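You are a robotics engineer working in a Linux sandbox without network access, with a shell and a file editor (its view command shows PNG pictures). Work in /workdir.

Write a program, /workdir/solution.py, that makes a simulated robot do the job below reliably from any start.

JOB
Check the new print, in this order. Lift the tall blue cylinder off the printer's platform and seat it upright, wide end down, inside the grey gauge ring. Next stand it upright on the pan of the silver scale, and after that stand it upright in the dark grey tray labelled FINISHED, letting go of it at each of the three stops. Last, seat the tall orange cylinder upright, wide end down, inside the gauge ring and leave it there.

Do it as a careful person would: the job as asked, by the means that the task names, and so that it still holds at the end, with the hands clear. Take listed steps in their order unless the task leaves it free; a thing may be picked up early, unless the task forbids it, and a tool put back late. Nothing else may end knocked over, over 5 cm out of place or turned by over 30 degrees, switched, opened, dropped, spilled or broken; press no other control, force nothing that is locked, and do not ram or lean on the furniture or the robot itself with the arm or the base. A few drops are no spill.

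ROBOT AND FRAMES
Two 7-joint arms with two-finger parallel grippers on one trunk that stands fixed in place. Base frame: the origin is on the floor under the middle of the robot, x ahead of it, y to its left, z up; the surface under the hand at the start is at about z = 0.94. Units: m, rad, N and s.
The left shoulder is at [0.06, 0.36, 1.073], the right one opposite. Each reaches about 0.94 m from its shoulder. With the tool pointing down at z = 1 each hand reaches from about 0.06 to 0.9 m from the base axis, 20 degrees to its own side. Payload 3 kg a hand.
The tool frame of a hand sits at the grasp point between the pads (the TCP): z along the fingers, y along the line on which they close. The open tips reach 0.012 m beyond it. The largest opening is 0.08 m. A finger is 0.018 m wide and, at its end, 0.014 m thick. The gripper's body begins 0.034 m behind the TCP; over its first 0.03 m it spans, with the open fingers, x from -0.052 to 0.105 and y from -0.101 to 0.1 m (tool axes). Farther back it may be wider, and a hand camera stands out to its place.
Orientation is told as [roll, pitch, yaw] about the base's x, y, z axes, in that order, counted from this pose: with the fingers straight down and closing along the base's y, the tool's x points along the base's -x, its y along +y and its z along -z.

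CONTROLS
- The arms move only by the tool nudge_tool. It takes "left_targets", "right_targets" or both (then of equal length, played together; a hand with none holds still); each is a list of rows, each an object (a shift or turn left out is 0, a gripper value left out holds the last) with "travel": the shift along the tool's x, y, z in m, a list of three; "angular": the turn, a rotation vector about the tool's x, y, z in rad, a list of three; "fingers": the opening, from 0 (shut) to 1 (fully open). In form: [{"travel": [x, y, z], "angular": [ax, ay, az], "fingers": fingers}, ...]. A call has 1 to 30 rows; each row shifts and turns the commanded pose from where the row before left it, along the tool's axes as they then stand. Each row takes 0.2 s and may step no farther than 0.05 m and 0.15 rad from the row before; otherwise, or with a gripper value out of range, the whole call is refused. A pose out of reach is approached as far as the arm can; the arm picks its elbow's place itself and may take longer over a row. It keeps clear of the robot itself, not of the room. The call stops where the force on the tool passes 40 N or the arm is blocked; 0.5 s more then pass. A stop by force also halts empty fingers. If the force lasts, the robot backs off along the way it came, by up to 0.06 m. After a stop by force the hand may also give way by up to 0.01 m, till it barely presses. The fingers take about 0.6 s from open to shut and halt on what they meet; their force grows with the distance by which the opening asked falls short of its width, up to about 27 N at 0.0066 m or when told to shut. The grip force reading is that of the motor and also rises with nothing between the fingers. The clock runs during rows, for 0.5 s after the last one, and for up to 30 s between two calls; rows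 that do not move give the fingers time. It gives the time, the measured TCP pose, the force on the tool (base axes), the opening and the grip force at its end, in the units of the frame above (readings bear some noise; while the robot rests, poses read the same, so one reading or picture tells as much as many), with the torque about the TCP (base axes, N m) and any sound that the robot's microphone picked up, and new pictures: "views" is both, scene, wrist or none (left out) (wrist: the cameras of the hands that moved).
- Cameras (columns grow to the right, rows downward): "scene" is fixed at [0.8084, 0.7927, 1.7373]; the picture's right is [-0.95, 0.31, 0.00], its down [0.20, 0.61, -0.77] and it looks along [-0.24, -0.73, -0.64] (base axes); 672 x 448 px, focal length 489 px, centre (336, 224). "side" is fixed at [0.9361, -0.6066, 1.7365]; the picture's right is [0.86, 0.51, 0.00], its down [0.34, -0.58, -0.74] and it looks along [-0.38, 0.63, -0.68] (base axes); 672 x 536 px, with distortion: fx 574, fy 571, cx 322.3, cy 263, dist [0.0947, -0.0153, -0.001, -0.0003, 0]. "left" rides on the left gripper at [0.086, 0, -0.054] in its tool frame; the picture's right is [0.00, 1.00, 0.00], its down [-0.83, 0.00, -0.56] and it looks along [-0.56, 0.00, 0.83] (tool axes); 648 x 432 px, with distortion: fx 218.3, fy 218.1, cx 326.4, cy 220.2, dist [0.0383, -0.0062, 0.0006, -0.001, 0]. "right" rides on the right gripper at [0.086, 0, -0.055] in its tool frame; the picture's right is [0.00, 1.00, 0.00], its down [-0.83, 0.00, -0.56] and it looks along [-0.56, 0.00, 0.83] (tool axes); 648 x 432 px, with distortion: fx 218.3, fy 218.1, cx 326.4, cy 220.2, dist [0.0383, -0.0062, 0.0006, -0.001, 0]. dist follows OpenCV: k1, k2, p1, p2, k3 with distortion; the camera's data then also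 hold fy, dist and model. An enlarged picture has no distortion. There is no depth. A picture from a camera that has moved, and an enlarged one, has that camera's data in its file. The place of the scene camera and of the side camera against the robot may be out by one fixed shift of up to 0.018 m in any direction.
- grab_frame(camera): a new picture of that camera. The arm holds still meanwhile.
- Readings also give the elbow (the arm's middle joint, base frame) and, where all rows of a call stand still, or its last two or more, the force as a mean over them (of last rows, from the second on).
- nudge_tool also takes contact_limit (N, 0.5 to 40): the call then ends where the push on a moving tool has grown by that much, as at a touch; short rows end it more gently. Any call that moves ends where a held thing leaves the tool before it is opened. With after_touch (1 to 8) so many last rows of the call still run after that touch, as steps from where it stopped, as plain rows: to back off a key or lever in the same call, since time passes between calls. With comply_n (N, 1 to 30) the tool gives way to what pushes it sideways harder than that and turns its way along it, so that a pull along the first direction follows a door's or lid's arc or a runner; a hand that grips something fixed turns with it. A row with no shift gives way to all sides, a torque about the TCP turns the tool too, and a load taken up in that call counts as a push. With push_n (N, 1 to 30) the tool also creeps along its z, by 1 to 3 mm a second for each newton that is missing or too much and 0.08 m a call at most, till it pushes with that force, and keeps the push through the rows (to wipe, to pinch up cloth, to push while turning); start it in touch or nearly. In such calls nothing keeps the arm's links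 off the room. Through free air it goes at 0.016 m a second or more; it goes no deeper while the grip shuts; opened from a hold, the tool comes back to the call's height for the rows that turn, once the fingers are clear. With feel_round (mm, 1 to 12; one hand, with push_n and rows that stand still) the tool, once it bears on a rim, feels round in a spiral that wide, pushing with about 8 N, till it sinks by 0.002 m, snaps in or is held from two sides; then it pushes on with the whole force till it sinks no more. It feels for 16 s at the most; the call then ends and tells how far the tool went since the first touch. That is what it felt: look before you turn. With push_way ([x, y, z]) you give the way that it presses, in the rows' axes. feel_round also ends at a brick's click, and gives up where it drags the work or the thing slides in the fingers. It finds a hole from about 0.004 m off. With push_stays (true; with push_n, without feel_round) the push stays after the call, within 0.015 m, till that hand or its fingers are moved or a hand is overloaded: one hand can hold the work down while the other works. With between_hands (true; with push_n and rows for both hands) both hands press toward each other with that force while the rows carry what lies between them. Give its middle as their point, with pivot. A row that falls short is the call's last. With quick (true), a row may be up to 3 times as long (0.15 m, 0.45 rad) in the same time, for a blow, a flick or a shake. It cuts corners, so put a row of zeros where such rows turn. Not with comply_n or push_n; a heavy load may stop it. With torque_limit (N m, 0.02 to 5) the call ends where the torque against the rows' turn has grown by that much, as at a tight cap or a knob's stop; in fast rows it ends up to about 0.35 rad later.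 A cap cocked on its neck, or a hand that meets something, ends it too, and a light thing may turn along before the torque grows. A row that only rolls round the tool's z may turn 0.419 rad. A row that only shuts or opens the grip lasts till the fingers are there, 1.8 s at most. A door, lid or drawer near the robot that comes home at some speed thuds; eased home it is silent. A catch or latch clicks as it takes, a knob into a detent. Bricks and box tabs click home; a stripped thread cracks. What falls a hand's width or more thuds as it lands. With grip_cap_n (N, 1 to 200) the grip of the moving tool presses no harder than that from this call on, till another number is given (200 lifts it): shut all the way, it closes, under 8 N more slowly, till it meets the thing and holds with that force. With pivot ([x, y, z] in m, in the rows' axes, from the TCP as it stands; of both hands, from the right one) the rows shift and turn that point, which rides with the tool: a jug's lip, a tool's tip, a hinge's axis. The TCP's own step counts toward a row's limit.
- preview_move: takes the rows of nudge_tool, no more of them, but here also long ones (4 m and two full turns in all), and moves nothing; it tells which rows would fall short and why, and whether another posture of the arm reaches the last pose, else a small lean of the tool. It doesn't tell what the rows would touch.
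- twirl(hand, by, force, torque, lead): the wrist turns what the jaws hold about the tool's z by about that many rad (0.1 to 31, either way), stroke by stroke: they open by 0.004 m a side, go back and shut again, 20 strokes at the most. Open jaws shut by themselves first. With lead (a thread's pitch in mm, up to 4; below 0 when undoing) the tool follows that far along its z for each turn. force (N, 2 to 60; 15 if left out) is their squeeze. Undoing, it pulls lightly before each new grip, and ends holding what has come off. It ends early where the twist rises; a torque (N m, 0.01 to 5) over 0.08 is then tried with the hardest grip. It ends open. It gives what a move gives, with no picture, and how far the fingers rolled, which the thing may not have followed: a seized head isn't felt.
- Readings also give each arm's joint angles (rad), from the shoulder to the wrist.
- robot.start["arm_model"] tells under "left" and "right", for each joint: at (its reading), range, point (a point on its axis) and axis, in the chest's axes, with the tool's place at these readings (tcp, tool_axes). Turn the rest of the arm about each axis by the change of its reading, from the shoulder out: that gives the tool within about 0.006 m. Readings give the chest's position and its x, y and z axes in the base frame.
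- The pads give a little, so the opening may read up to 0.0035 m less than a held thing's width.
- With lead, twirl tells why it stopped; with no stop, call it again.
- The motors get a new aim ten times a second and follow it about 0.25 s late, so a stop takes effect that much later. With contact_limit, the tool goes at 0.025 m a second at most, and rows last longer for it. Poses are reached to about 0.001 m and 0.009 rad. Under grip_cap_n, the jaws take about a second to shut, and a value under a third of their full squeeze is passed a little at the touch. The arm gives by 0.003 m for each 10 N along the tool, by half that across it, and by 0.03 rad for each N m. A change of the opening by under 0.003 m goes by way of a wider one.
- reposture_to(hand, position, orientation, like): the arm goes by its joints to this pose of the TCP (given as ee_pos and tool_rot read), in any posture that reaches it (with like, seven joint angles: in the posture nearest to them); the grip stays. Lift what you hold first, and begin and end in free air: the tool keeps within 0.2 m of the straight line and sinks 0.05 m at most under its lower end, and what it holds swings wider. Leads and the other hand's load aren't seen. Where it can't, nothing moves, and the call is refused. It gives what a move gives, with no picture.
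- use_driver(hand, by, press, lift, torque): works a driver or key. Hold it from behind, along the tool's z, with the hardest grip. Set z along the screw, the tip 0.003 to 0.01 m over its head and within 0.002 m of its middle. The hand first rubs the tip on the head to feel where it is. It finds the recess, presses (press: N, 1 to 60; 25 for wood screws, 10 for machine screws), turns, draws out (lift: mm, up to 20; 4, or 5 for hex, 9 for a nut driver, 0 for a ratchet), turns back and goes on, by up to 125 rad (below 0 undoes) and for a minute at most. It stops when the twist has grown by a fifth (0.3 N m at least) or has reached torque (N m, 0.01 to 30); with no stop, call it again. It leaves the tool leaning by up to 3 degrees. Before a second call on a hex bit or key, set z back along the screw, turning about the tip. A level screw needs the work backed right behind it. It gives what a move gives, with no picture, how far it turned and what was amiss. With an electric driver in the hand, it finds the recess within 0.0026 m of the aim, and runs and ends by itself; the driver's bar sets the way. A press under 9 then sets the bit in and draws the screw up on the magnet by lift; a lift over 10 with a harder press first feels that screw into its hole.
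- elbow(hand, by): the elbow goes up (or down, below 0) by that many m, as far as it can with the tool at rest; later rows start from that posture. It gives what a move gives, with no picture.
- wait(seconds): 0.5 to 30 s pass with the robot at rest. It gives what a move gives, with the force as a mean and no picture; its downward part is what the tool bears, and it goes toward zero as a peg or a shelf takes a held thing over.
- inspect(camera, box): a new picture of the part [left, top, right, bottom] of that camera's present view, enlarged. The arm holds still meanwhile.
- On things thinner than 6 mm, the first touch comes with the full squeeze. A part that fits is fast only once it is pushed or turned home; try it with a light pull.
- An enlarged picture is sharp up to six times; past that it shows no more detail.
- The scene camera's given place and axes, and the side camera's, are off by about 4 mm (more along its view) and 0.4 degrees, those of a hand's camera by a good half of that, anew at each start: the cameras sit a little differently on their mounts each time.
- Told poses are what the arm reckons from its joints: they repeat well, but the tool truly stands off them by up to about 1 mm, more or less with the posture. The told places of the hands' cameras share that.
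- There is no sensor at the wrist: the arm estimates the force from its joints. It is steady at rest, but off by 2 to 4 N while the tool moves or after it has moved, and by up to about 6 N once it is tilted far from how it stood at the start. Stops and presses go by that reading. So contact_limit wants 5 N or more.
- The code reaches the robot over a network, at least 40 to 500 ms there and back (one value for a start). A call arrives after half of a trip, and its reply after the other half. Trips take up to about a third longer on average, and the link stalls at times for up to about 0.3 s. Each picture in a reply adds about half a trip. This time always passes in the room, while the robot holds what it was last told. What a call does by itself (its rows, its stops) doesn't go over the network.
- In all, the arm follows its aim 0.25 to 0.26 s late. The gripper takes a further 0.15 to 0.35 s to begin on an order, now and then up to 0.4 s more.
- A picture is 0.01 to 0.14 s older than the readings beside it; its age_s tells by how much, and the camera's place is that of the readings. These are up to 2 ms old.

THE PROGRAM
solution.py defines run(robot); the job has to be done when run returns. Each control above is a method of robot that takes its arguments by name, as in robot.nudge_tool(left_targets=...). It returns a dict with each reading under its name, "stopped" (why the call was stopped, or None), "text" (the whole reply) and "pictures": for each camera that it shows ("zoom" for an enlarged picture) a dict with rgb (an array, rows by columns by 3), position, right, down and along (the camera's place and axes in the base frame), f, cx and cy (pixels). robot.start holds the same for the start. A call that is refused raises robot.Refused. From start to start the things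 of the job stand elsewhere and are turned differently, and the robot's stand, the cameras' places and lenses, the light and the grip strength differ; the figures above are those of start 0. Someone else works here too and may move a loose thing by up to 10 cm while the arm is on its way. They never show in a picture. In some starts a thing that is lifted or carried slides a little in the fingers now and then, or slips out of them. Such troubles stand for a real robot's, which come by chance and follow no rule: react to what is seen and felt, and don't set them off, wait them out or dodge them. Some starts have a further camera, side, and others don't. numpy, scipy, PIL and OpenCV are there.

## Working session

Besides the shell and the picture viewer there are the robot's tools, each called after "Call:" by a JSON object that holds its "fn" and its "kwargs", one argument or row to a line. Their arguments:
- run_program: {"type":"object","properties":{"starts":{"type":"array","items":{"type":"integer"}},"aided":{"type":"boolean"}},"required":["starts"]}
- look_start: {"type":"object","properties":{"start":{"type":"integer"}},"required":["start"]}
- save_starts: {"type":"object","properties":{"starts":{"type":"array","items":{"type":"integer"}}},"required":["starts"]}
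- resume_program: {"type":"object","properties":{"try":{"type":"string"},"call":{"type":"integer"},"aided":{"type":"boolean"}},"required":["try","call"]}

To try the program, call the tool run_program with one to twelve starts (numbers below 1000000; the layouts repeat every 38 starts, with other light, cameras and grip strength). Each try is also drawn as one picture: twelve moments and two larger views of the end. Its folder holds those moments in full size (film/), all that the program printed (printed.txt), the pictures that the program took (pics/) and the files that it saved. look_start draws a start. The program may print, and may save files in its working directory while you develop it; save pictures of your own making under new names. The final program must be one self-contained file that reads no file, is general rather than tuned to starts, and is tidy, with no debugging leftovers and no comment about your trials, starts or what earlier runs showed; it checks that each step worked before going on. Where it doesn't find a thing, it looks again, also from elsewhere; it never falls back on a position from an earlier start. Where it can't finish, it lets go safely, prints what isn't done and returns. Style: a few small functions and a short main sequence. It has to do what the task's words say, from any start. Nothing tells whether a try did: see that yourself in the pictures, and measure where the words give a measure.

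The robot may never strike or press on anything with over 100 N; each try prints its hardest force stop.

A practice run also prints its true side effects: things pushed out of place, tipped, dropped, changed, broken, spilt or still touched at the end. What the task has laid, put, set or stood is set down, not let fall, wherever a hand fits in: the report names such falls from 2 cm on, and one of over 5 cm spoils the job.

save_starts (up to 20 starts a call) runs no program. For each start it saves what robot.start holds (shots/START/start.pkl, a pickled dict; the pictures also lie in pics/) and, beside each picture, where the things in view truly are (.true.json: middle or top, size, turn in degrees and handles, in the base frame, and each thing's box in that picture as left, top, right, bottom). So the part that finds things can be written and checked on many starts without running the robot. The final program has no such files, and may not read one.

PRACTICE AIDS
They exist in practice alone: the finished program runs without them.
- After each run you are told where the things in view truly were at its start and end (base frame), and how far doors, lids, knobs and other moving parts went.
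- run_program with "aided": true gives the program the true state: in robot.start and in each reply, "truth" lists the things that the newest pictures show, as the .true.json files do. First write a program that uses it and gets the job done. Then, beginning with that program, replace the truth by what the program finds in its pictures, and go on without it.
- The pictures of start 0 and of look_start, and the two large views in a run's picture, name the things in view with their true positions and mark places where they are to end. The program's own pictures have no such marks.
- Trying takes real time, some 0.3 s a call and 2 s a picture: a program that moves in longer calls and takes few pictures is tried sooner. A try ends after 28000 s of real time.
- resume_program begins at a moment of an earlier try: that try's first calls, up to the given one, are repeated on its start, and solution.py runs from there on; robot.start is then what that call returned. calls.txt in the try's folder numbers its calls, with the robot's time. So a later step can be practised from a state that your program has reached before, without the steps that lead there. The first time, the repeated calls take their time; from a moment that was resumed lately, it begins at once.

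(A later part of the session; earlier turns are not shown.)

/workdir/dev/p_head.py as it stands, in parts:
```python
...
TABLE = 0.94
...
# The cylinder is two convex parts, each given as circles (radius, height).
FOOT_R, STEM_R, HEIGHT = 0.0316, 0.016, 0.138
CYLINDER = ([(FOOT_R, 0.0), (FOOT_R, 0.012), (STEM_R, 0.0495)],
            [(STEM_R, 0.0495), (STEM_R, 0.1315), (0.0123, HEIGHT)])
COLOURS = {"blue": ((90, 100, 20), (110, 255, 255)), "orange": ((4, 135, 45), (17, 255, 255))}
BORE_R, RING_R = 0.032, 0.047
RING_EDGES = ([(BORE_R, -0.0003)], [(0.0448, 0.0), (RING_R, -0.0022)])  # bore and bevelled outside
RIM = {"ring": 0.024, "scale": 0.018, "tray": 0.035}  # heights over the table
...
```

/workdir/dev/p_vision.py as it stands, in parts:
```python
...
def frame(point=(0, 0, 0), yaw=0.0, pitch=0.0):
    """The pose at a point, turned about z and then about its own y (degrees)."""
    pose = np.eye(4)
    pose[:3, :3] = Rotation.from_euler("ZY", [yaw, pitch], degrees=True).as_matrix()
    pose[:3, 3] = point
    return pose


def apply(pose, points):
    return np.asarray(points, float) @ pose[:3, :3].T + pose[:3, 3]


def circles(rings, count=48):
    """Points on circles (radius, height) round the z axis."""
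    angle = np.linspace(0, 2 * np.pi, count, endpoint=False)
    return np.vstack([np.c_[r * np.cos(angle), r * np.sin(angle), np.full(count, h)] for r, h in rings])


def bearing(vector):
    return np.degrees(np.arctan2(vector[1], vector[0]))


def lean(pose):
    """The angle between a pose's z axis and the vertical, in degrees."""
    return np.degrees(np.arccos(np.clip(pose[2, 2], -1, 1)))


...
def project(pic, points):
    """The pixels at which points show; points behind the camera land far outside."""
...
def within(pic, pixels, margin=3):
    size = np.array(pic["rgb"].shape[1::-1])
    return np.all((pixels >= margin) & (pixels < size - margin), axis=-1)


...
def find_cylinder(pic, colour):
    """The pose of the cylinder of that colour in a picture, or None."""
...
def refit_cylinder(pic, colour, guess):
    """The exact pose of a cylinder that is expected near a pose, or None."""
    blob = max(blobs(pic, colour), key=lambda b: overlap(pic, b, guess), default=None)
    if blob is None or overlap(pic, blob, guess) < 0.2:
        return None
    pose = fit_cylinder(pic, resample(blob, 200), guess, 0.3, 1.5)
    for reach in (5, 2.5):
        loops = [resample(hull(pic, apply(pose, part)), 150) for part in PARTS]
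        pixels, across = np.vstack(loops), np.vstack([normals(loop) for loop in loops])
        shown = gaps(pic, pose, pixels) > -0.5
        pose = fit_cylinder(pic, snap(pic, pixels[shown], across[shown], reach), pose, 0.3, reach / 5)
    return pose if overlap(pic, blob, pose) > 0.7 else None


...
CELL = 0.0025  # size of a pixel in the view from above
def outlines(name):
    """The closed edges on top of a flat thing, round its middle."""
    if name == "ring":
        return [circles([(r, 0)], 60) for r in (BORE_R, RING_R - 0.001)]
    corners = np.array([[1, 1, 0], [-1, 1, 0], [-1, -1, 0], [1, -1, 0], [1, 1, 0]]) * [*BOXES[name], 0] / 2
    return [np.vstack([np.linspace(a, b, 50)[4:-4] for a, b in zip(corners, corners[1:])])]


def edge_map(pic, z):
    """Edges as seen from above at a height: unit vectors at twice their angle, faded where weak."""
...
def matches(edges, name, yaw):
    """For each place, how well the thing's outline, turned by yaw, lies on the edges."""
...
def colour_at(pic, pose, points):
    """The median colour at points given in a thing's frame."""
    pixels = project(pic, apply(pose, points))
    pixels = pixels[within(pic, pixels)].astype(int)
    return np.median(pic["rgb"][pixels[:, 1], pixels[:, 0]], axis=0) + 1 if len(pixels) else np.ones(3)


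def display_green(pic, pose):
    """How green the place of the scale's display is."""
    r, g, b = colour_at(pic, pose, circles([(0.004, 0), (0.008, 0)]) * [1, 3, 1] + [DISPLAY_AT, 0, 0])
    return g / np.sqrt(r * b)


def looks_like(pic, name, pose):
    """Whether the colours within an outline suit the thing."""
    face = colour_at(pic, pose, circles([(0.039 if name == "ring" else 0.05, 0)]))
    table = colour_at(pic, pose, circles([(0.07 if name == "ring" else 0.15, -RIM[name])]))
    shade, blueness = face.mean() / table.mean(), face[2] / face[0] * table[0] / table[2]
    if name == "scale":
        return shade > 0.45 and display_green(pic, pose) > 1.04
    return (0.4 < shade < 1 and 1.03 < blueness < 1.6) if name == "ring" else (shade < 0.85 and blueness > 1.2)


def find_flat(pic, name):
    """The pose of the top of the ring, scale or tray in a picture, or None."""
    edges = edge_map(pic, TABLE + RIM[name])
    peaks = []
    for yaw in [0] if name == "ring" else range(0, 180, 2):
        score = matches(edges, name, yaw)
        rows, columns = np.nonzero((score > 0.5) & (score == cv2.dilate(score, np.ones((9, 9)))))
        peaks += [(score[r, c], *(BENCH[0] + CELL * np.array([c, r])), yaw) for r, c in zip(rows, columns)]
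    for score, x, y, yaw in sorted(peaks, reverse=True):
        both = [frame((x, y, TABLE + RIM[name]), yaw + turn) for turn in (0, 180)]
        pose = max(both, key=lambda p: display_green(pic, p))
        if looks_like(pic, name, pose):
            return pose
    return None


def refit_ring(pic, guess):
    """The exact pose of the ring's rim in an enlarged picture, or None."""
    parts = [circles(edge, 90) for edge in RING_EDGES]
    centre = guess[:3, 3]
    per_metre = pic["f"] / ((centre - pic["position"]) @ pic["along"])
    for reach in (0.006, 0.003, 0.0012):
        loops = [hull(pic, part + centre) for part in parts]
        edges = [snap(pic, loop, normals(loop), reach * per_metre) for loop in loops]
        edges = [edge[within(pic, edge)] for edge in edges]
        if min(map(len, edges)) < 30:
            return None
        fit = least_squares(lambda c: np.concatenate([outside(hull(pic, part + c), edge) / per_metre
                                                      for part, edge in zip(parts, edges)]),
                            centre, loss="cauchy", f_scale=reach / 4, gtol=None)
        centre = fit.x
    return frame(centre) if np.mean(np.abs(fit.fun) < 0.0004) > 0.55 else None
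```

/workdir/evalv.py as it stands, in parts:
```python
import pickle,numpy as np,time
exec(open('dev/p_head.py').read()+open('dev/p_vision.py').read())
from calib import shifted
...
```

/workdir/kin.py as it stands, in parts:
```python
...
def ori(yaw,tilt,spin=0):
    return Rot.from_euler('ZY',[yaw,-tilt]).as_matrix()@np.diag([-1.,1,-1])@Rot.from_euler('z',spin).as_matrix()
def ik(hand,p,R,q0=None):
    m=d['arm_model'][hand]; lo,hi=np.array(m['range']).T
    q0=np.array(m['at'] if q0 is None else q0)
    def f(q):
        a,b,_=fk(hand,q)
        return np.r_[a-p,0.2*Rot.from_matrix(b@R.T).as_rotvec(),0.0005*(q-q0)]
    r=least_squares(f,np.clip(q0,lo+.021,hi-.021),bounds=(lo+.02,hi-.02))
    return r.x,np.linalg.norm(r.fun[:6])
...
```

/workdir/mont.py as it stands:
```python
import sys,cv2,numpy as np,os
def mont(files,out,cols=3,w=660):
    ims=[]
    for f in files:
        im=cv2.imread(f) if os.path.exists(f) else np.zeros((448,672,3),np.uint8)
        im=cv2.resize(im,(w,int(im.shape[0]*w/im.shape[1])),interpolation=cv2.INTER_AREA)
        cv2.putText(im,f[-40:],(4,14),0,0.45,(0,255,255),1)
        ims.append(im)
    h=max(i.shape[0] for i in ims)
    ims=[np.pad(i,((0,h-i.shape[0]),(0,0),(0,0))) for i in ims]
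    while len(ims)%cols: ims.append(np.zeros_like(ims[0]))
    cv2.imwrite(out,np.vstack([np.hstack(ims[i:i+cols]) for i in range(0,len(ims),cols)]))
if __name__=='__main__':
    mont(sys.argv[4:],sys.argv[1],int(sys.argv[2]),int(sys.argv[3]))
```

View /workdir/start0/pics/000_scene.png

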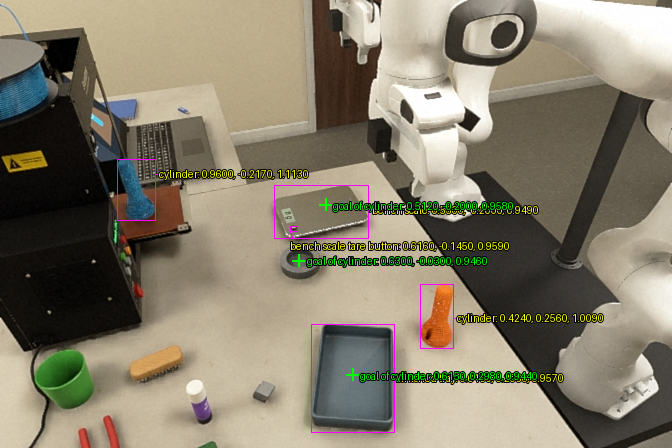

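View /workdir/start0/pics/000_side.png

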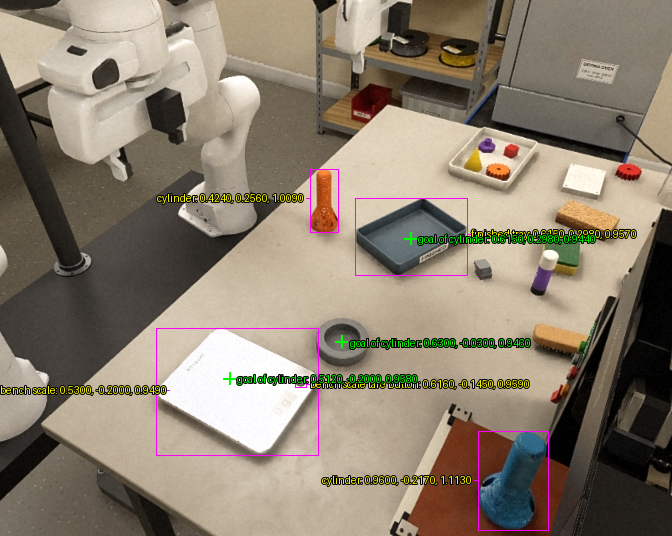

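```bash
cd /workdir && python3 - <<'E'
import re
s=open('dev/p_head.py').read()
s=s.replace('''CYLINDER = ([(FOOT_R, 0.0), (FOOT_R, 0.012), (STEM_R, 0.0495)],
            [(STEM_R, 0.0495), (STEM_R, 0.1315), (0.0123, HEIGHT)])''','''CYLINDER = ([(FOOT_R, 0.0), (FOOT_R, 0.011), (0.0164, 0.0484)],
            [(0.0164, 0.0484), (STEM_R, 0.1315), (0.0118, HEIGHT)])''').replace("0.0316, 0.016, 0.138","0.0316, 0.0161, 0.138")
s=s.replace("RING_EDGES = ([(BORE_R, -0.0003)], [(0.0448, 0.0), (RING_R, -0.0022)])  # bore and bevelled outside","RING_EDGES = ([(BORE_R, -0.0003)], [(0.0452, 0.0)])  # of the top face")
open('dev/p_head.py','w').write(s)
E
cat > evs.py <<'E'
import pickle,numpy as np,time,json,glob,sys
exec(open('dev/p_head.py').read()+open('dev/p_vision.py').read())
np.set_printoptions(precision=0,suppress=True,linewidth=150)
def truth(s):
    T={}
    for f in glob.glob(f'shots/{s}/pics/*.true.json'):
        for t in json.load(open(f))['things']:
            if t['name']=='cylinder': T['blue' if t['centre'][2]>1.05 else 'orange']=(np.array(t['centre'])-[0,0,.069],0)
            elif 'centre' in t and t['name'] in('gauge ring','bench scale','finished tray'):
                n={'gauge ring':'ring','bench scale':'scale','finished tray':'tray'}[t['name']]
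                T[n]=(np.array([*t['centre'][:2],TABLE+RIM[n]]),t['yaw']-(90 if n=='scale' else 0))
    return T
if __name__=='__main__':
  for s in map(int,sys.argv[1:]):
    d=pickle.load(open(f'shots/{s}/start.pkl','rb')); T=truth(s)
    for cam,pic in d['pictures'].items():
        out=[]; t0=time.time()
        for n in('blue','orange','ring','scale','tray'):
            p=find_cylinder(pic,n) if n in COLOURS else find_flat(pic,n)
            vis=n in T and within(pic,project(pic,T[n][0][None]))[0]
            if p is None: out.append(f'{n}:'+('MISS' if vis else '-')); continue
            e=(p[:3,3]-T[n][0])*1e3 if n in T else p[:3,3]*1e3
            a=lean(p) if n in COLOURS else ((bearing(p[:,0])-T[n][1]+(180 if n=='scale' else 90))%(360 if n=='scale' else 180)-(180 if n=='scale' else 90) if n in T and n!='ring' else 0)
            out.append(f'{n}:'+('BAD' if np.linalg.norm(e)>60 or abs(a)>10 else '')+f'{np.linalg.norm(e):.0f}'+(f'/{a:.0f}' if abs(a)>2 else ''))
        print(s,cam[:5],' '.join(out),'%.1fs'%(time.time()-t0),flush=True)
E
(OMP_NUM_THREADS=1 python3 evs.py $(seq 0 13) > e_a.txt & OMP_NUM_THREADS=1 python3 evs.py $(seq 14 27) > e_b.txt; wait); cat e_a.txt e_b.txt; python3 evalv.py | grep ring
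```

```text
0 scene blue:40 orange:34 ring:BAD1153 scale:32 tray:20 4.8s
0 right blue:55 orange:24 ring:BAD1151 scale:9 tray:7/-3 3.9s
0 left blue:41 orange:BAD507/114 ring:BAD1153 scale:4 tray:8 5.2s
0 side blue:49 orange:MISS ring:BAD1155 scale:BAD504/66 tray:9 6.1s
1 scene blue:23 orange:18 ring:11 scale:13 tray:14 6.5s
1 right blue:30 orange:- ring:3 scale:11 tray:5 6.3s
1 left blue:BAD70 orange:24 ring:2 scale:BAD334 tray:7 6.3s
1 side blue:21 orange:MISS ring:6 scale:6 tray:5 6.9s
2 scene blue:BAD87 orange:45 ring:BAD1128 scale:BAD354/168 tray:4 6.7s
2 right blue:36 orange:- ring:BAD1125 scale:3 tray:4 6.0s
2 left blue:MISS orange:- ring:BAD1127 scale:MISS tray:9 5.8s
2 side blue:55 orange:17 ring:BAD1125 scale:3 tray:2 6.5s
3 scene blue:32 orange:34 ring:16 scale:18 tray:53 6.7s
3 right blue:52 orange:8 ring:2 scale:4 tray:5 6.4s
3 left blue:17 orange:- ring:4 scale:BAD531/-4 tray:2 6.0s
3 side blue:30 orange:14 ring:7 scale:BAD378/-4 tray:9 5.5s
4 scene blue:MISS orange:MISS ring:BAD1124 scale:8 tray:10 5.9s
4 right blue:32 orange:- ring:BAD1125 scale:BAD377/-162 tray:3 5.6s
4 left blue:57 orange:- ring:BAD1124 scale:BAD379/18 tray:4 5.8s
4 side blue:BAD67/103 orange:MISS ring:BAD1126 scale:10 tray:15 6.2s
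5 scene blue:BAD76 orange:MISS ring:15 scale:17 tray:16 5.4s
5 right blue:23 orange:- ring:4 scale:BAD544/-170 tray:42 5.3s
5 left blue:MISS orange:- ring:4 scale:MISS tray:6 5.9s
5 side blue:40 orange:15 ring:20 scale:21 tray:20 5.8s
6 scene blue:BAD74 orange:BAD739/114 ring:5 scale:BAD345/-82 tray:8 5.9s
6 right blue:33 orange:- ring:0 scale:13 tray:40 5.3s
6 left blue:MISS orange:- ring:4 scale:8 tray:8 5.6s
6 side blue:48 orange:36 ring:2 scale:3 tray:4 6.6s
7 scene blue:MISS orange:MISS ring:BAD1161 scale:BAD1127 tray:18 6.8s
7 right blue:MISS orange:- ring:BAD1152 scale:BAD1119 tray:- 6.1s
7 left blue:MISS orange:14 ring:BAD1156 scale:BAD1125 tray:5 7.1s
7 side blue:50 orange:20 ring:BAD1160 scale:BAD1126 tray:9 6.3s
8 scene blue:53 orange:19 ring:11 scale:16 tray:10 6.2s
8 right blue:38 orange:MISS ring:6 scale:3 tray:36 6.8s
8 left blue:MISS orange:12 ring:4 scale:BAD362/158 tray:6 6.7s
8 side blue:BAD83 orange:47 ring:3 scale:6 tray:4 7.1s
9 scene blue:BAD42/87 orange:39 ring:5 scale:7 tray:6 6.8s
9 right blue:24 orange:- ring:4 scale:BAD469/-76 tray:42/-3 5.9s
9 left blue:28 orange:MISS ring:6 scale:BAD469/-78 tray:4 5.7s
9 side blue:56 orange:MISS ring:7 scale:BAD480/100 tray:5 6.5s
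10 scene blue:BAD44/87 orange:35 ring:BAD1129 scale:BAD1091 tray:21 5.3s
10 right blue:MISS orange:- ring:BAD1124 scale:BAD1087 tray:- 5.3s
10 left blue:MISS orange:MISS ring:BAD1126 scale:- tray:5 5.3s
10 side blue:MISS orange:38 ring:BAD1132 scale:BAD1096 tray:17 5.7s
11 scene blue:BAD82 orange:21 ring:17 scale:19 tray:21 6.1s
11 right blue:36 orange:- ring:4 scale:5 tray:7 5.7s
11 left blue:MISS orange:14 ring:6 scale:MISS tray:6 6.4s
11 side blue:BAD87 orange:5 ring:5 scale:4 tray:6 5.8s
12 scene blue:BAD68 orange:42 ring:BAD1157 scale:14 tray:BAD1192 5.7s
12 right blue:33 orange:21 ring:BAD1152 scale:BAD484/114 tray:BAD1186 5.1s
12 left blue:MISS orange:MISS ring:BAD1152 scale:BAD459/-62 tray:BAD1183 5.1s
12 side blue:49 orange:MISS ring:BAD1158 scale:18 tray:BAD1184 4.9s
13 scene blue:25 orange:31 ring:5 scale:5 tray:11 5.6s
13 right blue:36 orange:- ring:7 scale:BAD412/114 tray:15 5.4s
13 left blue:MISS orange:8 ring:8 scale:BAD402/-72 tray:9 5.3s
13 side blue:40 orange:MISS ring:11 scale:7 tray:31/3 5.6s
14 scene blue:BAD64 orange:31 ring:18 scale:23 tray:13 4.6s
14 right blue:31 orange:- ring:2 scale:13 tray:2 3.8s
14 left blue:16 orange:- ring:5 scale:8 tray:2 5.2s
14 side blue:25 orange:31 ring:9 scale:7 tray:12 5.1s
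15 scene blue:28 orange:37 ring:5 scale:8 tray:9 6.1s
15 right blue:20 orange:MISS ring:5 scale:BAD404/44 tray:7 6.0s
15 left blue:24 orange:MISS ring:4 scale:BAD414/46 tray:2 5.9s
15 side blue:BAD120 orange:MISS ring:18 scale:20 tray:20 6.5s
16 scene blue:52 orange:MISS ring:BAD1155 scale:15 tray:15 6.6s
16 right blue:54 orange:20 ring:BAD1155 scale:BAD348/10 tray:4 5.8s
16 left blue:20 orange:33 ring:BAD1154 scale:BAD351/10 tray:3 5.8s
16 side blue:48 orange:MISS ring:BAD1154 scale:5 tray:3 6.4s
17 scene blue:49 orange:MISS ring:8 scale:6 tray:BAD399/15 6.6s
17 right blue:22 orange:- ring:6 scale:BAD523 tray:- 5.1s
17 left blue:18 orange:- ring:4 scale:BAD439/110 tray:3 5.0s
17 side blue:58 orange:26 ring:15 scale:BAD466/112 tray:30 5.2s
18 scene blue:52 orange:6 ring:BAD1151 scale:7 tray:7/-3 5.8s
18 right blue:55 orange:10 ring:BAD1155 scale:4 tray:10 5.5s
18 left blue:MISS orange:25 ring:BAD1156 scale:5 tray:12 5.6s
18 side blue:28 orange:42 ring:BAD1151 scale:3 tray:6 6.2s
19 scene blue:BAD129 orange:MISS ring:10 scale:7 tray:9 6.1s
19 right blue:43 orange:- ring:6 scale:6 tray:13/-2 5.7s
19 left blue:MISS orange:MISS ring:2 scale:BAD361 tray:10 6.0s
19 side blue:BAD125 orange:4 ring:2 scale:4 tray:3 5.3s
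20 scene blue:49 orange:45 ring:9 scale:7 tray:19 5.2s
20 right blue:49 orange:- ring:8 scale:11 tray:14 5.6s
20 left blue:40 orange:- ring:4 scale:BAD425/64 tray:8 6.0s
20 side blue:BAD114 orange:12 ring:13 scale:BAD426/-110 tray:16 5.7s
21 scene blue:MISS orange:59 ring:BAD1151 scale:5 tray:2 6.1s
21 right blue:35 orange:10 ring:BAD1151 scale:2 tray:- 6.6s
21 left blue:MISS orange:MISS ring:BAD1153 scale:MISS tray:3 5.2s
21 side blue:27 orange:39 ring:BAD1145 scale:BAD500/-64 tray:19 5.6s
22 scene blue:BAD67 orange:28 ring:13 scale:16 tray:10 5.4s
22 right blue:BAD96 orange:- ring:0 scale:5 tray:10 6.0s
22 left blue:31 orange:30 ring:0 scale:BAD430/-98 tray:4 6.7s
22 side blue:38 orange:47 ring:13 scale:BAD463/80 tray:14 5.9s
23 scene blue:44 orange:MISS ring:13 scale:13 tray:41 5.6s
23 right blue:34 orange:8 ring:6 scale:11 tray:48 5.7s
23 left blue:MISS orange:10 ring:8 scale:BAD475/164 tray:11 6.2s
23 side blue:42 orange:34 ring:9 scale:11 tray:26 5.7s
24 scene blue:BAD111 orange:26 ring:BAD1082 scale:10 tray:BAD1131 6.3s
24 right blue:21 orange:- ring:BAD1077 scale:- tray:- 6.1s
24 left blue:25 orange:24 ring:BAD1076 scale:4 tray:BAD1125 5.9s
24 side blue:36 orange:30 ring:BAD1078 scale:17 tray:BAD1118 6.1s
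25 scene blue:BAD57/85 orange:MISS ring:18 scale:20 tray:25 6.2s
25 right blue:44 orange:- ring:3 scale:6 tray:51 5.7s
25 left blue:56 orange:- ring:4 scale:BAD514/-58 tray:7 5.9s
25 side blue:44 orange:11 ring:6 scale:7 tray:3 6.6s
26 scene blue:BAD85 orange:MISS ring:12 scale:BAD438/10 tray:10 6.5s
26 right blue:32 orange:- ring:5 scale:5 tray:9 5.9s
26 left blue:18 orange:- ring:6 scale:BAD442/-170 tray:3 5.4s
26 side blue:30 orange:26 ring:13 scale:9 tray:16 5.4s
27 scene blue:27 orange:54 ring:15 scale:11 tray:19/-2 5.5s
27 right blue:27 orange:MISS ring:0 scale:8 tray:7 5.4s
27 left blue:26 orange:MISS ring:3 scale:3 tray:5 4.2s
27 side blue:BAD68 orange:19 ring:13 scale:15 tray:9/-2 4.8s
r ring coarse [ 0.  -2.5  0. ] 0.1s fine (array([-0.4, -1.6, -1.1]), array([0., 0.]))
r ring coarse [ 0.  -2.5  0. ] 0.1s fine (array([-1.6, -1.4, -1. ]), array([0., 0.]))
r ring coarse [ 0.  -2.5  0. ] 0.1s fine (array([-0.2, -2.4, -0.1]), array([0., 0.]))
r ring coarse [-2.5 -2.5  0. ] 0.1s fine (array([-0.4, -1.2, -1. ]), array([0., 0.]))
r ring coarse [-2.5 -2.5  0. ] 0.1s fine (array([-1.5, -1.2,  0.8]), array([0., 0.]))
r ring coarse [-5. -5.  0.] 0.1s fine (array([-1.3, -0.9, -0.9]), array([0., 0.]))
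l ring coarse [ 2.5 -0.   0. ] 0.1s fine (array([-0.6, -0.5, -0.5]), array([0., 0.]))
l ring coarse [ 2.5 -2.5  0. ] 0.1s fine (array([-0.5, -0.2, -0.3]), array([0., 0.]))
l ring coarse [0.  2.5 0. ] 0.1s fine (array([-0.8, -0.5, -0.4]), array([0., 0.]))
l ring coarse [ 0.  -2.5  0. ] 0.1s fine (array([-0.9, -0.1,  0.3]), array([0., 0.]))
r ring coarse [ 0. -5.  0.] 0.1s fine (array([ 0.5, -1. , -1.4]), array([0., 0.]))
r ring coarse [ 2.5 -2.5  0. ] 0.1s fine (array([-0.3, -1. , -1.4]), array([0., 0.]))
r ring coarse [-2.5 -2.5  0. ] 0.1s fine (array([ 0.3, -1.6, -1.2]), array([0., 0.]))
r ring coarse [ 0. -5.  0.] 0.1s fine (array([ 0.3, -0.4, -1. ]), array([0., 0.]))
r ring coarse [ 0. -5.  0.] 0.1s fine (array([-0.3, -0.8, -1.1]), array([0., 0.]))
r ring coarse [-2.5 -5.   0. ] 0.1s fine (array([ 0.4, -0.4, -0.7]), array([0., 0.]))
l ring coarse [ 5. -0.  0.] 0.1s fine (array([ 0.9, -0.4, -2.4]), array([0., 0.]))
l ring coarse [ 2.5 -5.   0. ] 0.1s fine (array([ 0.6, -0.8, -2.5]), array([0., 0.]))
l ring coarse [5.  2.5 0. ] 0.1s fine (array([ 0.7,  0.1, -2.2]), array([0., 0.]))
l ring coarse [ 5. -5.  0.] 0.1s fine (array([ 0.8, -0.8, -0.7]), array([0., 0.]))
```

```bash
cd /workdir && python3 - <<'E'
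s=open('evs.py').read()
s=s.replace("    return T\n","""            elif 'top' in t and t['name'] in('gauge ring','bench scale pan','finished tray'):
                n={'gauge ring':'ring','bench scale pan':'scale','finished tray':'tray'}[t['name']]
                y=t['yaw']-(90 if n=='scale' else 0); o=.018*(n=='scale')
                T.setdefault(n,(np.array([t['top'][0]+o*np.cos(np.radians(y)),t['top'][1]+o*np.sin(np.radians(y)),TABLE+RIM[n]]),y))
    return T
""",1)
open('evs.py','w').write(s)
E
cat > st.py <<'E'
from evs import *
np.set_printoptions(precision=2,suppress=True,linewidth=150)
rows={}
for s in range(28):
    d=pickle.load(open(f'shots/{s}/start.pkl','rb')); T=truth(s)
    if s<28: print(s,{k:(np.round(v[0][:2],3).tolist(),v[1]) for k,v in T.items() if k in('scale',)},end='; ')
    for cam,pic in d['pictures'].items():
        for n in('scale','tray','ring'):
            if n not in T: continue
            pose=frame(T[n][0],T[n][1])
            if within(pic,project(pic,apply(pose,np.vstack(outlines(n))))).mean()<.8: continue
            face = colour_at(pic, pose, circles([(0.039 if n == "ring" else 0.05, 0)]))
            table = colour_at(pic, pose, circles([(0.07 if n == "ring" else 0.15, -RIM[n])]))
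            disp=colour_at(pic, pose, circles([(0.004, 0), (0.008, 0)]) * [1, 3, 1] + [DISPLAY_AT, 0, 0])
            g=lambda c:c[1]/np.sqrt(c[0]*c[2])
            rows.setdefault((n,cam in('left','right')),[]).append([face.mean()/table.mean(),face[2]/face[0]*table[0]/table[2],g(disp),g(disp)/g(face),g(face)/g(table),face.mean(),table.mean()])
print()
for k,v in rows.items():
    print(k,len(v)); print(np.percentile(v,[0,5,25,50,75,95,100],axis=0))
E
python3 st.py; python3 mont.py mine/m1.png 3 640 shots/{3,9,15,17,20,25}/pics/000_right.png
```

```text
0 {'scale': ([0.53, -0.2], 0.0)}; 1 {'scale': ([0.43, -0.2], 0.0)}; 2 {'scale': ([0.48, -0.15], 0.0)}; 3 {'scale': ([0.43, -0.2], 0.0)}; 4 {'scale': ([0.48, -0.2], 0.0)}; 5 {'scale': ([0.43, -0.15], 0.0)}; 6 {'scale': ([0.48, -0.2], 0.0)}; 7 {'scale': ([0.53, -0.25], 0.0)}; 8 {'scale': ([0.48, -0.2], 0.0)}; 9 {'scale': ([0.43, -0.2], 0.0)}; 10 {'scale': ([0.48, -0.2], 0.0)}; 11 {'scale': ([0.53, -0.2], 0.0)}; 12 {'scale': ([0.53, -0.2], 0.0)}; 13 {'scale': ([0.48, -0.15], 0.0)}; 14 {'scale': ([0.43, -0.2], 0.0)}; 15 {'scale': ([0.48, -0.15], 0.0)}; 16 {'scale': ([0.53, -0.25], 0.0)}; 17 {'scale': ([0.43, -0.2], 0.0)}; 18 {'scale': ([0.53, -0.25], 0.0)}; 19 {'scale': ([0.53, -0.2], 0.0)}; 20 {'scale': ([0.48, -0.2], 0.0)}; 21 {'scale': ([0.53, -0.2], 0.0)}; 22 {'scale': ([0.53, -0.25], 0.0)}; 23 {'scale': ([0.43, -0.25], 0.0)}; 24 {'scale': ([0.38, -0.2], 0.0)}; 25 {'scale': ([0.48, -0.25], 0.0)}; 26 {'scale': ([0.48, -0.15], 0.0)}; 27 {'scale': ([0.48, -0.25], 0.0)}; 
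('scale', False) 56
[[  0.6    0.89   1.     0.98   0.97  77.83 124.67]
 [  0.64   0.9    1.01   1.     0.98  97.54 137.29]
 [  0.69   0.95   1.05   1.02   0.99 111.33 152.58]
 [  0.8    1.02   1.07   1.04   1.   133.17 167.5 ]
 [  1.24   1.12   1.08   1.06   1.02 206.21 180.17]
 [  1.48   1.22   1.11   1.08   1.04 253.79 193.04]
 [  1.51   1.28   1.12   1.1    1.04 254.83 206.5 ]]
('tray', False) 56
[[  0.27   1.28   1.     0.94   0.98  49.17 129.67]
 [  0.39   1.35   1.01   0.97   0.99  62.46 140.04]
 [  0.49   1.39   1.02   0.99   1.    80.88 162.29]
 [  0.53   1.43   1.03   1.     1.01  89.33 172.83]
 [  0.57   1.46   1.04   1.01   1.02 103.46 187.58]
 [  0.61   1.53   1.07   1.04   1.03 118.17 207.71]
 [  0.66   1.59   1.09   1.07   1.05 142.   235.  ]]
('ring', False) 56
[[  0.81   0.99   1.     1.     0.97  94.   109.17]
 [  0.83   1.03   1.01   1.     0.98 103.17 118.08]
 [  0.85   1.09   1.02   1.01   0.99 117.04 128.42]
 [  0.88   1.12   1.02   1.01   0.99 127.5  144.5 ]
 [  0.9    1.13   1.04   1.02   1.   141.33 154.83]
 [  0.96   1.15   1.05   1.04   1.01 152.25 174.79]
 [  0.97   1.18   1.09   1.06   1.01 157.17 184.83]]
('scale', True) 34
[[  0.67   0.95   1.     1.     0.98  96.17 131.83]
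 [  0.7    0.98   1.01   1.     0.98 106.97 140.72]
 [  0.75   1.04   1.03   1.02   0.98 128.33 153.67]
 [  1.09   1.09   1.07   1.05   0.99 177.25 164.25]
 [  1.27   1.14   1.08   1.07   1.   218.08 175.12]
 [  1.48   1.23   1.1    1.08   1.01 241.79 194.58]
 [  1.58   1.28   1.12   1.09   1.02 248.83 198.  ]]
('tray', True) 45
[[  0.4    1.28   0.97   0.96   0.99  62.33 142.17]
 [  0.48   1.29   1.01   0.98   0.99  73.43 150.87]
 [  0.54   1.35   1.02   1.     1.    87.83 161.67]
 [  0.57   1.39   1.03   1.     1.01 103.33 179.  ]
 [  0.59   1.44   1.04   1.01   1.01 116.   198.17]
 [  0.62   1.49   1.06   1.03   1.02 124.5  211.73]
 [  0.67   1.51   1.08   1.04   1.03 142.5  214.  ]]
('ring', True) 56
[[  0.63   0.95   0.99   1.     0.97  62.83 100.17]
 [  0.83   1.1    1.     1.01   0.98 105.33 122.62]
 [  0.85   1.11   1.01   1.01   0.98 121.5  142.33]
 [  0.87   1.12   1.02   1.02   0.99 131.58 151.58]
 [  0.89   1.14   1.03   1.02   0.99 145.38 164.79]
 [  0.91   1.15   1.05   1.04   1.   158.96 180.42]
 [  0.96   1.16   1.1    1.07   1.   187.5  200.83]]
```

View /workdir/mine/m1.png

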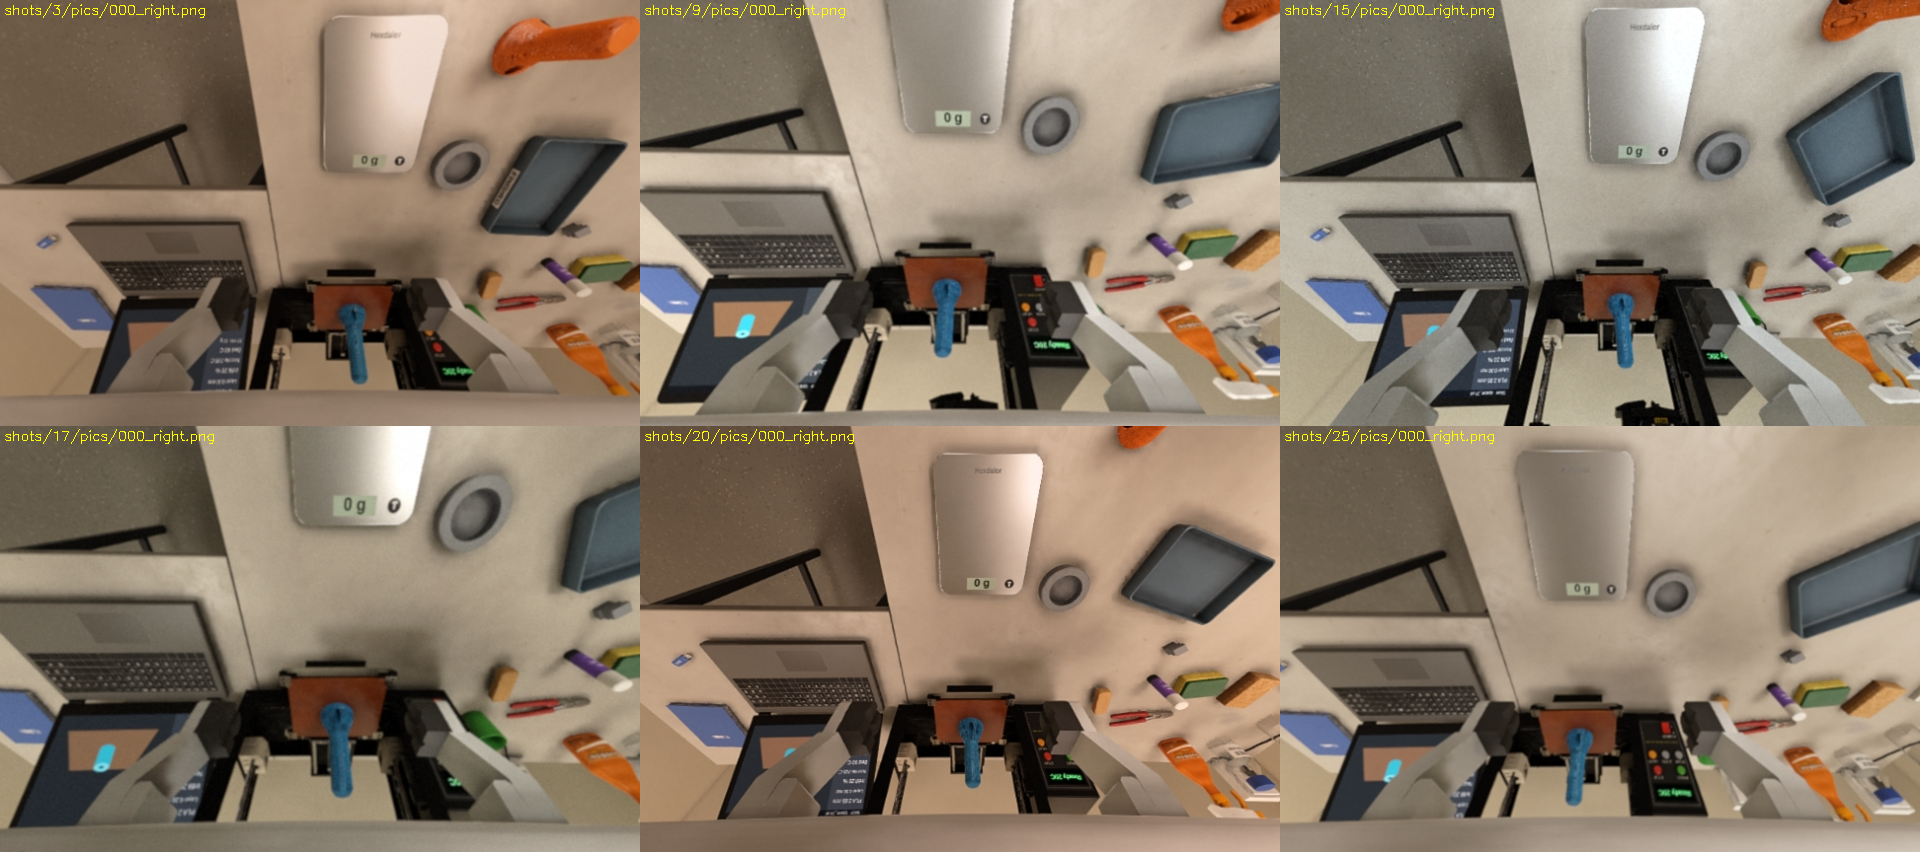

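```bash
cd /workdir && python3 - <<'E'
s=open('dev/p_vision.py').read()
old=s[s.index('def display_green'):s.index('def refit_ring')]
new='''def display_green(pic, pose):
    """How much greener the place of the scale's display is than its pan."""
    patch = circles([(0.004, 0), (0.008, 0)]) * [1, 3, 1]
    r, g, b = colour_at(pic, pose, patch + [DISPLAY_AT, 0, 0]) / colour_at(pic, pose, patch + [0.05, 0, 0])
    return g / np.sqrt(r * b)


def looks_like(pic, name, pose):
    """Whether a thing's outline is in view and the colours within it suit the thing."""
    if within(pic, project(pic, apply(pose, np.vstack(outlines(name))))).mean() < 0.85:
        return False
    face = colour_at(pic, pose, circles([(0.039 if name == "ring" else 0.05, 0)]))
    table = colour_at(pic, pose, circles([(0.07 if name == "ring" else 0.15, -RIM[name])]))
    shade, blueness = face.mean() / table.mean(), face[2] / face[0] * table[0] / table[2]
    if name == "ring":
        return 0.4 < shade < 1.1 and 1.0 < blueness < 1.5
    if shade < 0.8 and blueness > 1.22:
        return name == "tray"
    return name == "scale" and shade > 0.45 and display_green(pic, pose) > 1.02


def find_flat(pic, name):
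    """The pose of the top of the ring, scale or tray in a picture, or None."""
    edges = 0.75 * edge_map(pic, TABLE + RIM[name]) + 0.25 * edge_map(pic, TABLE + 0.003)
    peaks = []
    for yaw in [0] if name == "ring" else range(0, 180, 2):
        score = matches(edges, name, yaw)
        rows, columns = np.nonzero((score > 0.42) & (score == cv2.dilate(score, np.ones((9, 9)))))
        peaks += [(score[r, c], *(BENCH[0] + CELL * np.array([c, r])), yaw) for r, c in zip(rows, columns)]
    for score, x, y, yaw in sorted(peaks, reverse=True):
        both = [frame((x, y, TABLE + RIM[name]), yaw + turn) for turn in (0, 180)]
        pose = max(both, key=lambda p: display_green(pic, p))
        if looks_like(pic, name, pose):
            return pose
    return None


'''
open('dev/p_vision.py','w').write(s.replace(old,new))
E
cat > evf.py <<'E'
import evs
from evs import *
src=open('dev/p_vision.py').read(); src=src[src.index('def find_flat'):src.index('def refit_ring')].replace('return pose','return pose,score').replace('return None','return None,0'); exec(src)
for s in map(int,sys.argv[1:]):
    d=pickle.load(open(f'shots/{s}/start.pkl','rb')); T=truth(s); out=[]
    for cam,pic in d['pictures'].items():
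        out.append('|'+cam[:2])
        for n in('ring','scale','tray'):
            p,sc=find_flat(pic,n)
            vis=within(pic,project(pic,apply(frame(*T[n]),np.vstack(outlines(n))))).mean()>.87
            if p is None: out.append('MISS' if vis else '-'); continue
            e=np.linalg.norm(p[:3,3]-T[n][0])*1e3
            a=((bearing(p[:,0])-T[n][1]+(180 if n=='scale' else 90))%(360 if n=='scale' else 180)-(180 if n=='scale' else 90) if n!='ring' else 0)
            out.append(('BAD' if e>30 or abs(a)>10 else '')+f'{e:.0f}'+(f'/{a:.0f}' if abs(a)>4 else '')+f'({sc*100:.0f})')
    print(s,' '.join(out),flush=True)
E
(OMP_NUM_THREADS=1 python3 evf.py $(seq 0 13) > e_a.txt & OMP_NUM_THREADS=1 python3 evf.py $(seq 14 27) > e_b.txt; wait); cat e_a.txt e_b.txt
```

```text
0 |sc 23(76) BAD30(78) 20(94) |ri 6(80) 9(71) 6(92) |le 3(82) 7(71) 5(91) |si 5(86) BAD425/-86(43) 7(89)
1 |sc 10(77) 13(74) 14(91) |ri 3(85) BAD510/90(57) 2(92) |le 4(80) 3/-8(55) 6(94) |si 4(80) 7(84) 5(90)
2 |sc 11(81) 9(75) 7(88) |ri 4(81) 3(77) 6(93) |le 2(77) BAD472/-4(46) 2(91) |si 5(77) 3(86) 2(93)
3 |sc 16(80) 18(71) 19(88) |ri 2(85) 4(82) 5(90) |le 5(78) BAD511/90(55) 4(94) |si 7(81) 9(77) 9(92)
4 |sc 8(83) 8(74) 10(94) |ri 0(82) 10(66) 3(83) |le 4(82) - 5(92) |si 12(79) 13(85) 15(88)
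5 |sc 14(74) 18(78) 16(92) |ri 4(83) BAD513(54) BAD654/18(46) |le 2(78) BAD499(51) 5(88) |si 18(77) 20(66) 22(90)
6 |sc 5(76) 2(71) 8(85) |ri 0(84) BAD551/-180(50) - |le 2(83) 8(80) 5(90) |si 2(81) 3(83) 3(91)
7 |sc 15(85) 17(86) 18(89) |ri 13(71) 9(74) - |le 8(80) 8(77) 4(89) |si 10(81) 9(83) 8(93)
8 |sc 11(81) 15(80) 10(92) |ri 6(84) 6(79) BAD692/16(46) |le 5(77) 6(83) 3(93) |si 3(80) 6(83) 7(87)
9 |sc 5(82) 8(81) 9(94) |ri 4(84) BAD509/90(53) BAD42(64) |le 4(80) BAD552/90(53) 3(87) |si 8(83) 7(71) 7(93)
10 |sc 17(83) 20(82) 21(93) |ri 6(69) 4(73) - |le 0(76) MISS 3(94) |si 13(84) 16(86) 17(92)
11 |sc 17(75) 20(69) 17(89) |ri 4(86) 3(80) 7(92) |le 6(82) 0(71) 6(92) |si 5(70) 5(82) 3(89)
12 |sc 11(74) 14(77) 15(88) |ri 7(81) 5(74) 10(84) |le 2(80) MISS 2(93) |si 18(81) 18(79) 21(86)
13 |sc 5(80) 5(78) 11(90) |ri 9(82) 7(70) 13(92) |le 9(81) BAD511(48) 8(94) |si 11(85) 13(67) 7(74)
14 |sc 18(75) 23(77) 11(92) |ri 2(82) BAD508/90(55) 2(89) |le 4(80) BAD539/-180(57) 7(94) |si 9(82) 7(76) 10(86)
15 |sc 5(81) 8(81) 9(91) |ri 5(84) 6(74) 4(87) |le 4(80) BAD528/90(57) 4(93) |si 18(79) 20(69) 20(91)
16 |sc 10(78) 15(77) 15(91) |ri 3(83) 3(74) 4(86) |le 2(80) BAD539/90(55) 3(93) |si 4(78) 5(82) 3(92)
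17 |sc 9(78) 6(89) BAD735/75(42) |ri 6(84) BAD525(54) - |le 2(81) BAD527(57) 5(95) |si 15(81) 22(52) 18(91)
18 |sc 6(75) 7(78) 6(88) |ri 4(80) 3(75) 6(91) |le 4(83) 5(75) 11(92) |si 6(84) 6(77) 3(88)
19 |sc 8(74) 10(73) 9(89) |ri 8(82) 2(80) 11(89) |le 2(81) BAD537/88(46) 5(92) |si 2(72) 6(81) 3(88)
20 |sc 9(81) 5(73) 18(92) |ri 8(86) 10(76) 13(94) |le 6(79) BAD537/90(46) 7(95) |si 13(75) 18(77) 15(93)
21 |sc 5(77) 4(79) 2(94) |ri 4(86) 4(84) BAD798/59(43) |le 4(84) MISS 3(89) |si 22(76) 24(59) 17(94)
22 |sc 13(80) 16(77) 10(90) |ri 0(83) 0(77) 6(88) |le 0(80) BAD534/88(47) 5(92) |si 13(84) BAD903/86(45) 11(86)
23 |sc 13(82) 13(80) 13(62) |ri 6(84) BAD495/90(53) BAD811/23(46) |le 8(79) BAD539/90(44) 12(93) |si 8(72) 11(68) 11(89)
24 |sc 10(73) 13(78) 12(89) |ri 2(82) BAD488/90(50) - |le 2(78) BAD507/90(45) 7(92) |si 17(82) 19(78) 24(94)
25 |sc 18(86) 20(80) 23(91) |ri 3(81) 7(73) BAD38(61) |le 4(80) BAD548/90(51) 9(93) |si 6(78) 6(80) 5(90)
26 |sc 11(78) 10(63) 12(91) |ri 5(85) 5(78) 9(86) |le 6(79) BAD545/90(50) 3(95) |si 13(85) 8(75) 16(76)
27 |sc 15(79) 11(77) 17(90) |ri 3(83) 9(67) 7(93) |le 3(81) 3(73) 4(93) |si 10(76) 15(80) 9(91)
```

```bash
cd /workdir && python3 - <<'E'
import pickle,numpy as np
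d=pickle.load(open('shots/0/start.pkl','rb'))
print([k for k in d]); 
for h in('left','right'): print(h,np.round(d['arm_model'][h]['point'],3).tolist(), d['arm_model'][h]['range'])
from kin import *
np.set_printoptions(precision=3,suppress=True)
# reach model: distance of a point 'back' behind the TCP from the shoulder at the limit of reach
for hand,sh,side in(('right',np.array([.06,-.36,1.073]),1),):
  for z in(1.055,1.12,1.2,1.26):
    for tilt in(-5,10,25,40,55):
      out=[]
      for turn in(0,40,80):
        b=np.radians(30); q=None; best=None
        for r in np.arange(.6,1.0,.01):
            p=sh*[1,1,0]+[r*np.cos(b),r*np.sin(b),z]; R=ori(b+np.radians(turn),np.radians(tilt))
            q,e=ik(hand,p,R,q)
            if e>.002: break
            best=(r,np.linalg.norm(p-.21*R[:,2]-sh))
        out.append(np.round(best,3).tolist() if best else None)
      print(z,tilt,out)
E
```

```text
['stopped', 'text', 'time_s', 'left_ee_pos', 'left_tool_rot', 'left_wrist_force', 'left_wrist_torque', 'left_gripper_width', 'left_grasp_force', 'left_joint angles', 'left_elbow', 'right_ee_pos', 'right_tool_rot', 'right_wrist_force', 'right_wrist_torque', 'right_gripper_width', 'right_grasp_force', 'right_joint angles', 'right_elbow', 'chest position', 'chest axes', 'pictures', 'arm_model']
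left [[0.06, 0.36, 0.0], [0.06, 0.36, 0.0], [0.013, 0.365, 0.312], [0.093, 0.347, 0.325], [0.44, 0.262, 0.486], [0.44, 0.262, 0.486], [0.526, 0.242, 0.38]] [[-2.86234, 2.86234], [-1.72788, 1.72788], [-2.86234, 2.86234], [0.10472, 3.03687], [-2.86234, 2.86234], [-0.57596, 3.12414], [-3.64774, 2.07694]]
right [[0.06, -0.36, 0.0], [0.06, -0.36, 0.0], [-0.037, -0.377, 0.3], [0.037, -0.35, 0.326], [0.363, -0.225, 0.505], [0.363, -0.225, 0.505], [0.445, -0.194, 0.398]] [[-2.86234, 2.86234], [-1.72788, 1.72788], [-2.86234, 2.86234], [0.10472, 3.03687], [-2.86234, 2.86234], [-0.57596, 3.12414], [-3.64774, 2.07694]]
1.055 -5 [[0.76, 0.801], [0.76, 0.797], [0.78, 0.806]]
1.055 10 [[0.82, 0.806], [0.81, 0.805], [0.79, 0.807]]
1.055 25 [[0.87, 0.8], [0.85, 0.803], [0.8, 0.808]]
1.055 40 [[0.91, 0.788], [0.89, 0.804], [0.8, 0.801]]
1.055 55 [[0.94, 0.775], [0.91, 0.793], [0.81, 0.805]]
1.12 -5 [[0.74, 0.8], [0.74, 0.796], [0.76, 0.805]]
1.12 10 [[0.8, 0.805], [0.79, 0.804], [0.77, 0.806]]
1.12 25 [[0.86, 0.807], [0.84, 0.81], [0.78, 0.805]]
1.12 40 [[0.9, 0.793], [0.87, 0.799], [0.79, 0.805]]
1.12 55 [[0.93, 0.776], [0.9, 0.794], [0.8, 0.806]]
1.2 -5 [[0.7, 0.793], [0.71, 0.798], [0.72, 0.798]]
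1.2 10 [[0.77, 0.806], [0.76, 0.805], [0.73, 0.798]]
1.2 25 [[0.83, 0.806], [0.81, 0.809], [0.75, 0.805]]
1.2 40 [[0.88, 0.799], [0.85, 0.805], [0.76, 0.802]]
1.2 55 [[0.92, 0.788], [0.88, 0.796], [0.78, 0.808]]
1.26 -5 [[0.67, 0.794], [0.67, 0.791], [0.68, 0.79]]
1.26 10 [[0.73, 0.798], [0.72, 0.797], [0.7, 0.798]]
1.26 25 [[0.8, 0.805], [0.78, 0.808], [0.71, 0.795]]
1.26 40 [[0.86, 0.804], [0.82, 0.801], [0.73, 0.799]]
1.26 55 [[0.9, 0.79], [0.86, 0.798], [0.75, 0.801]]
```

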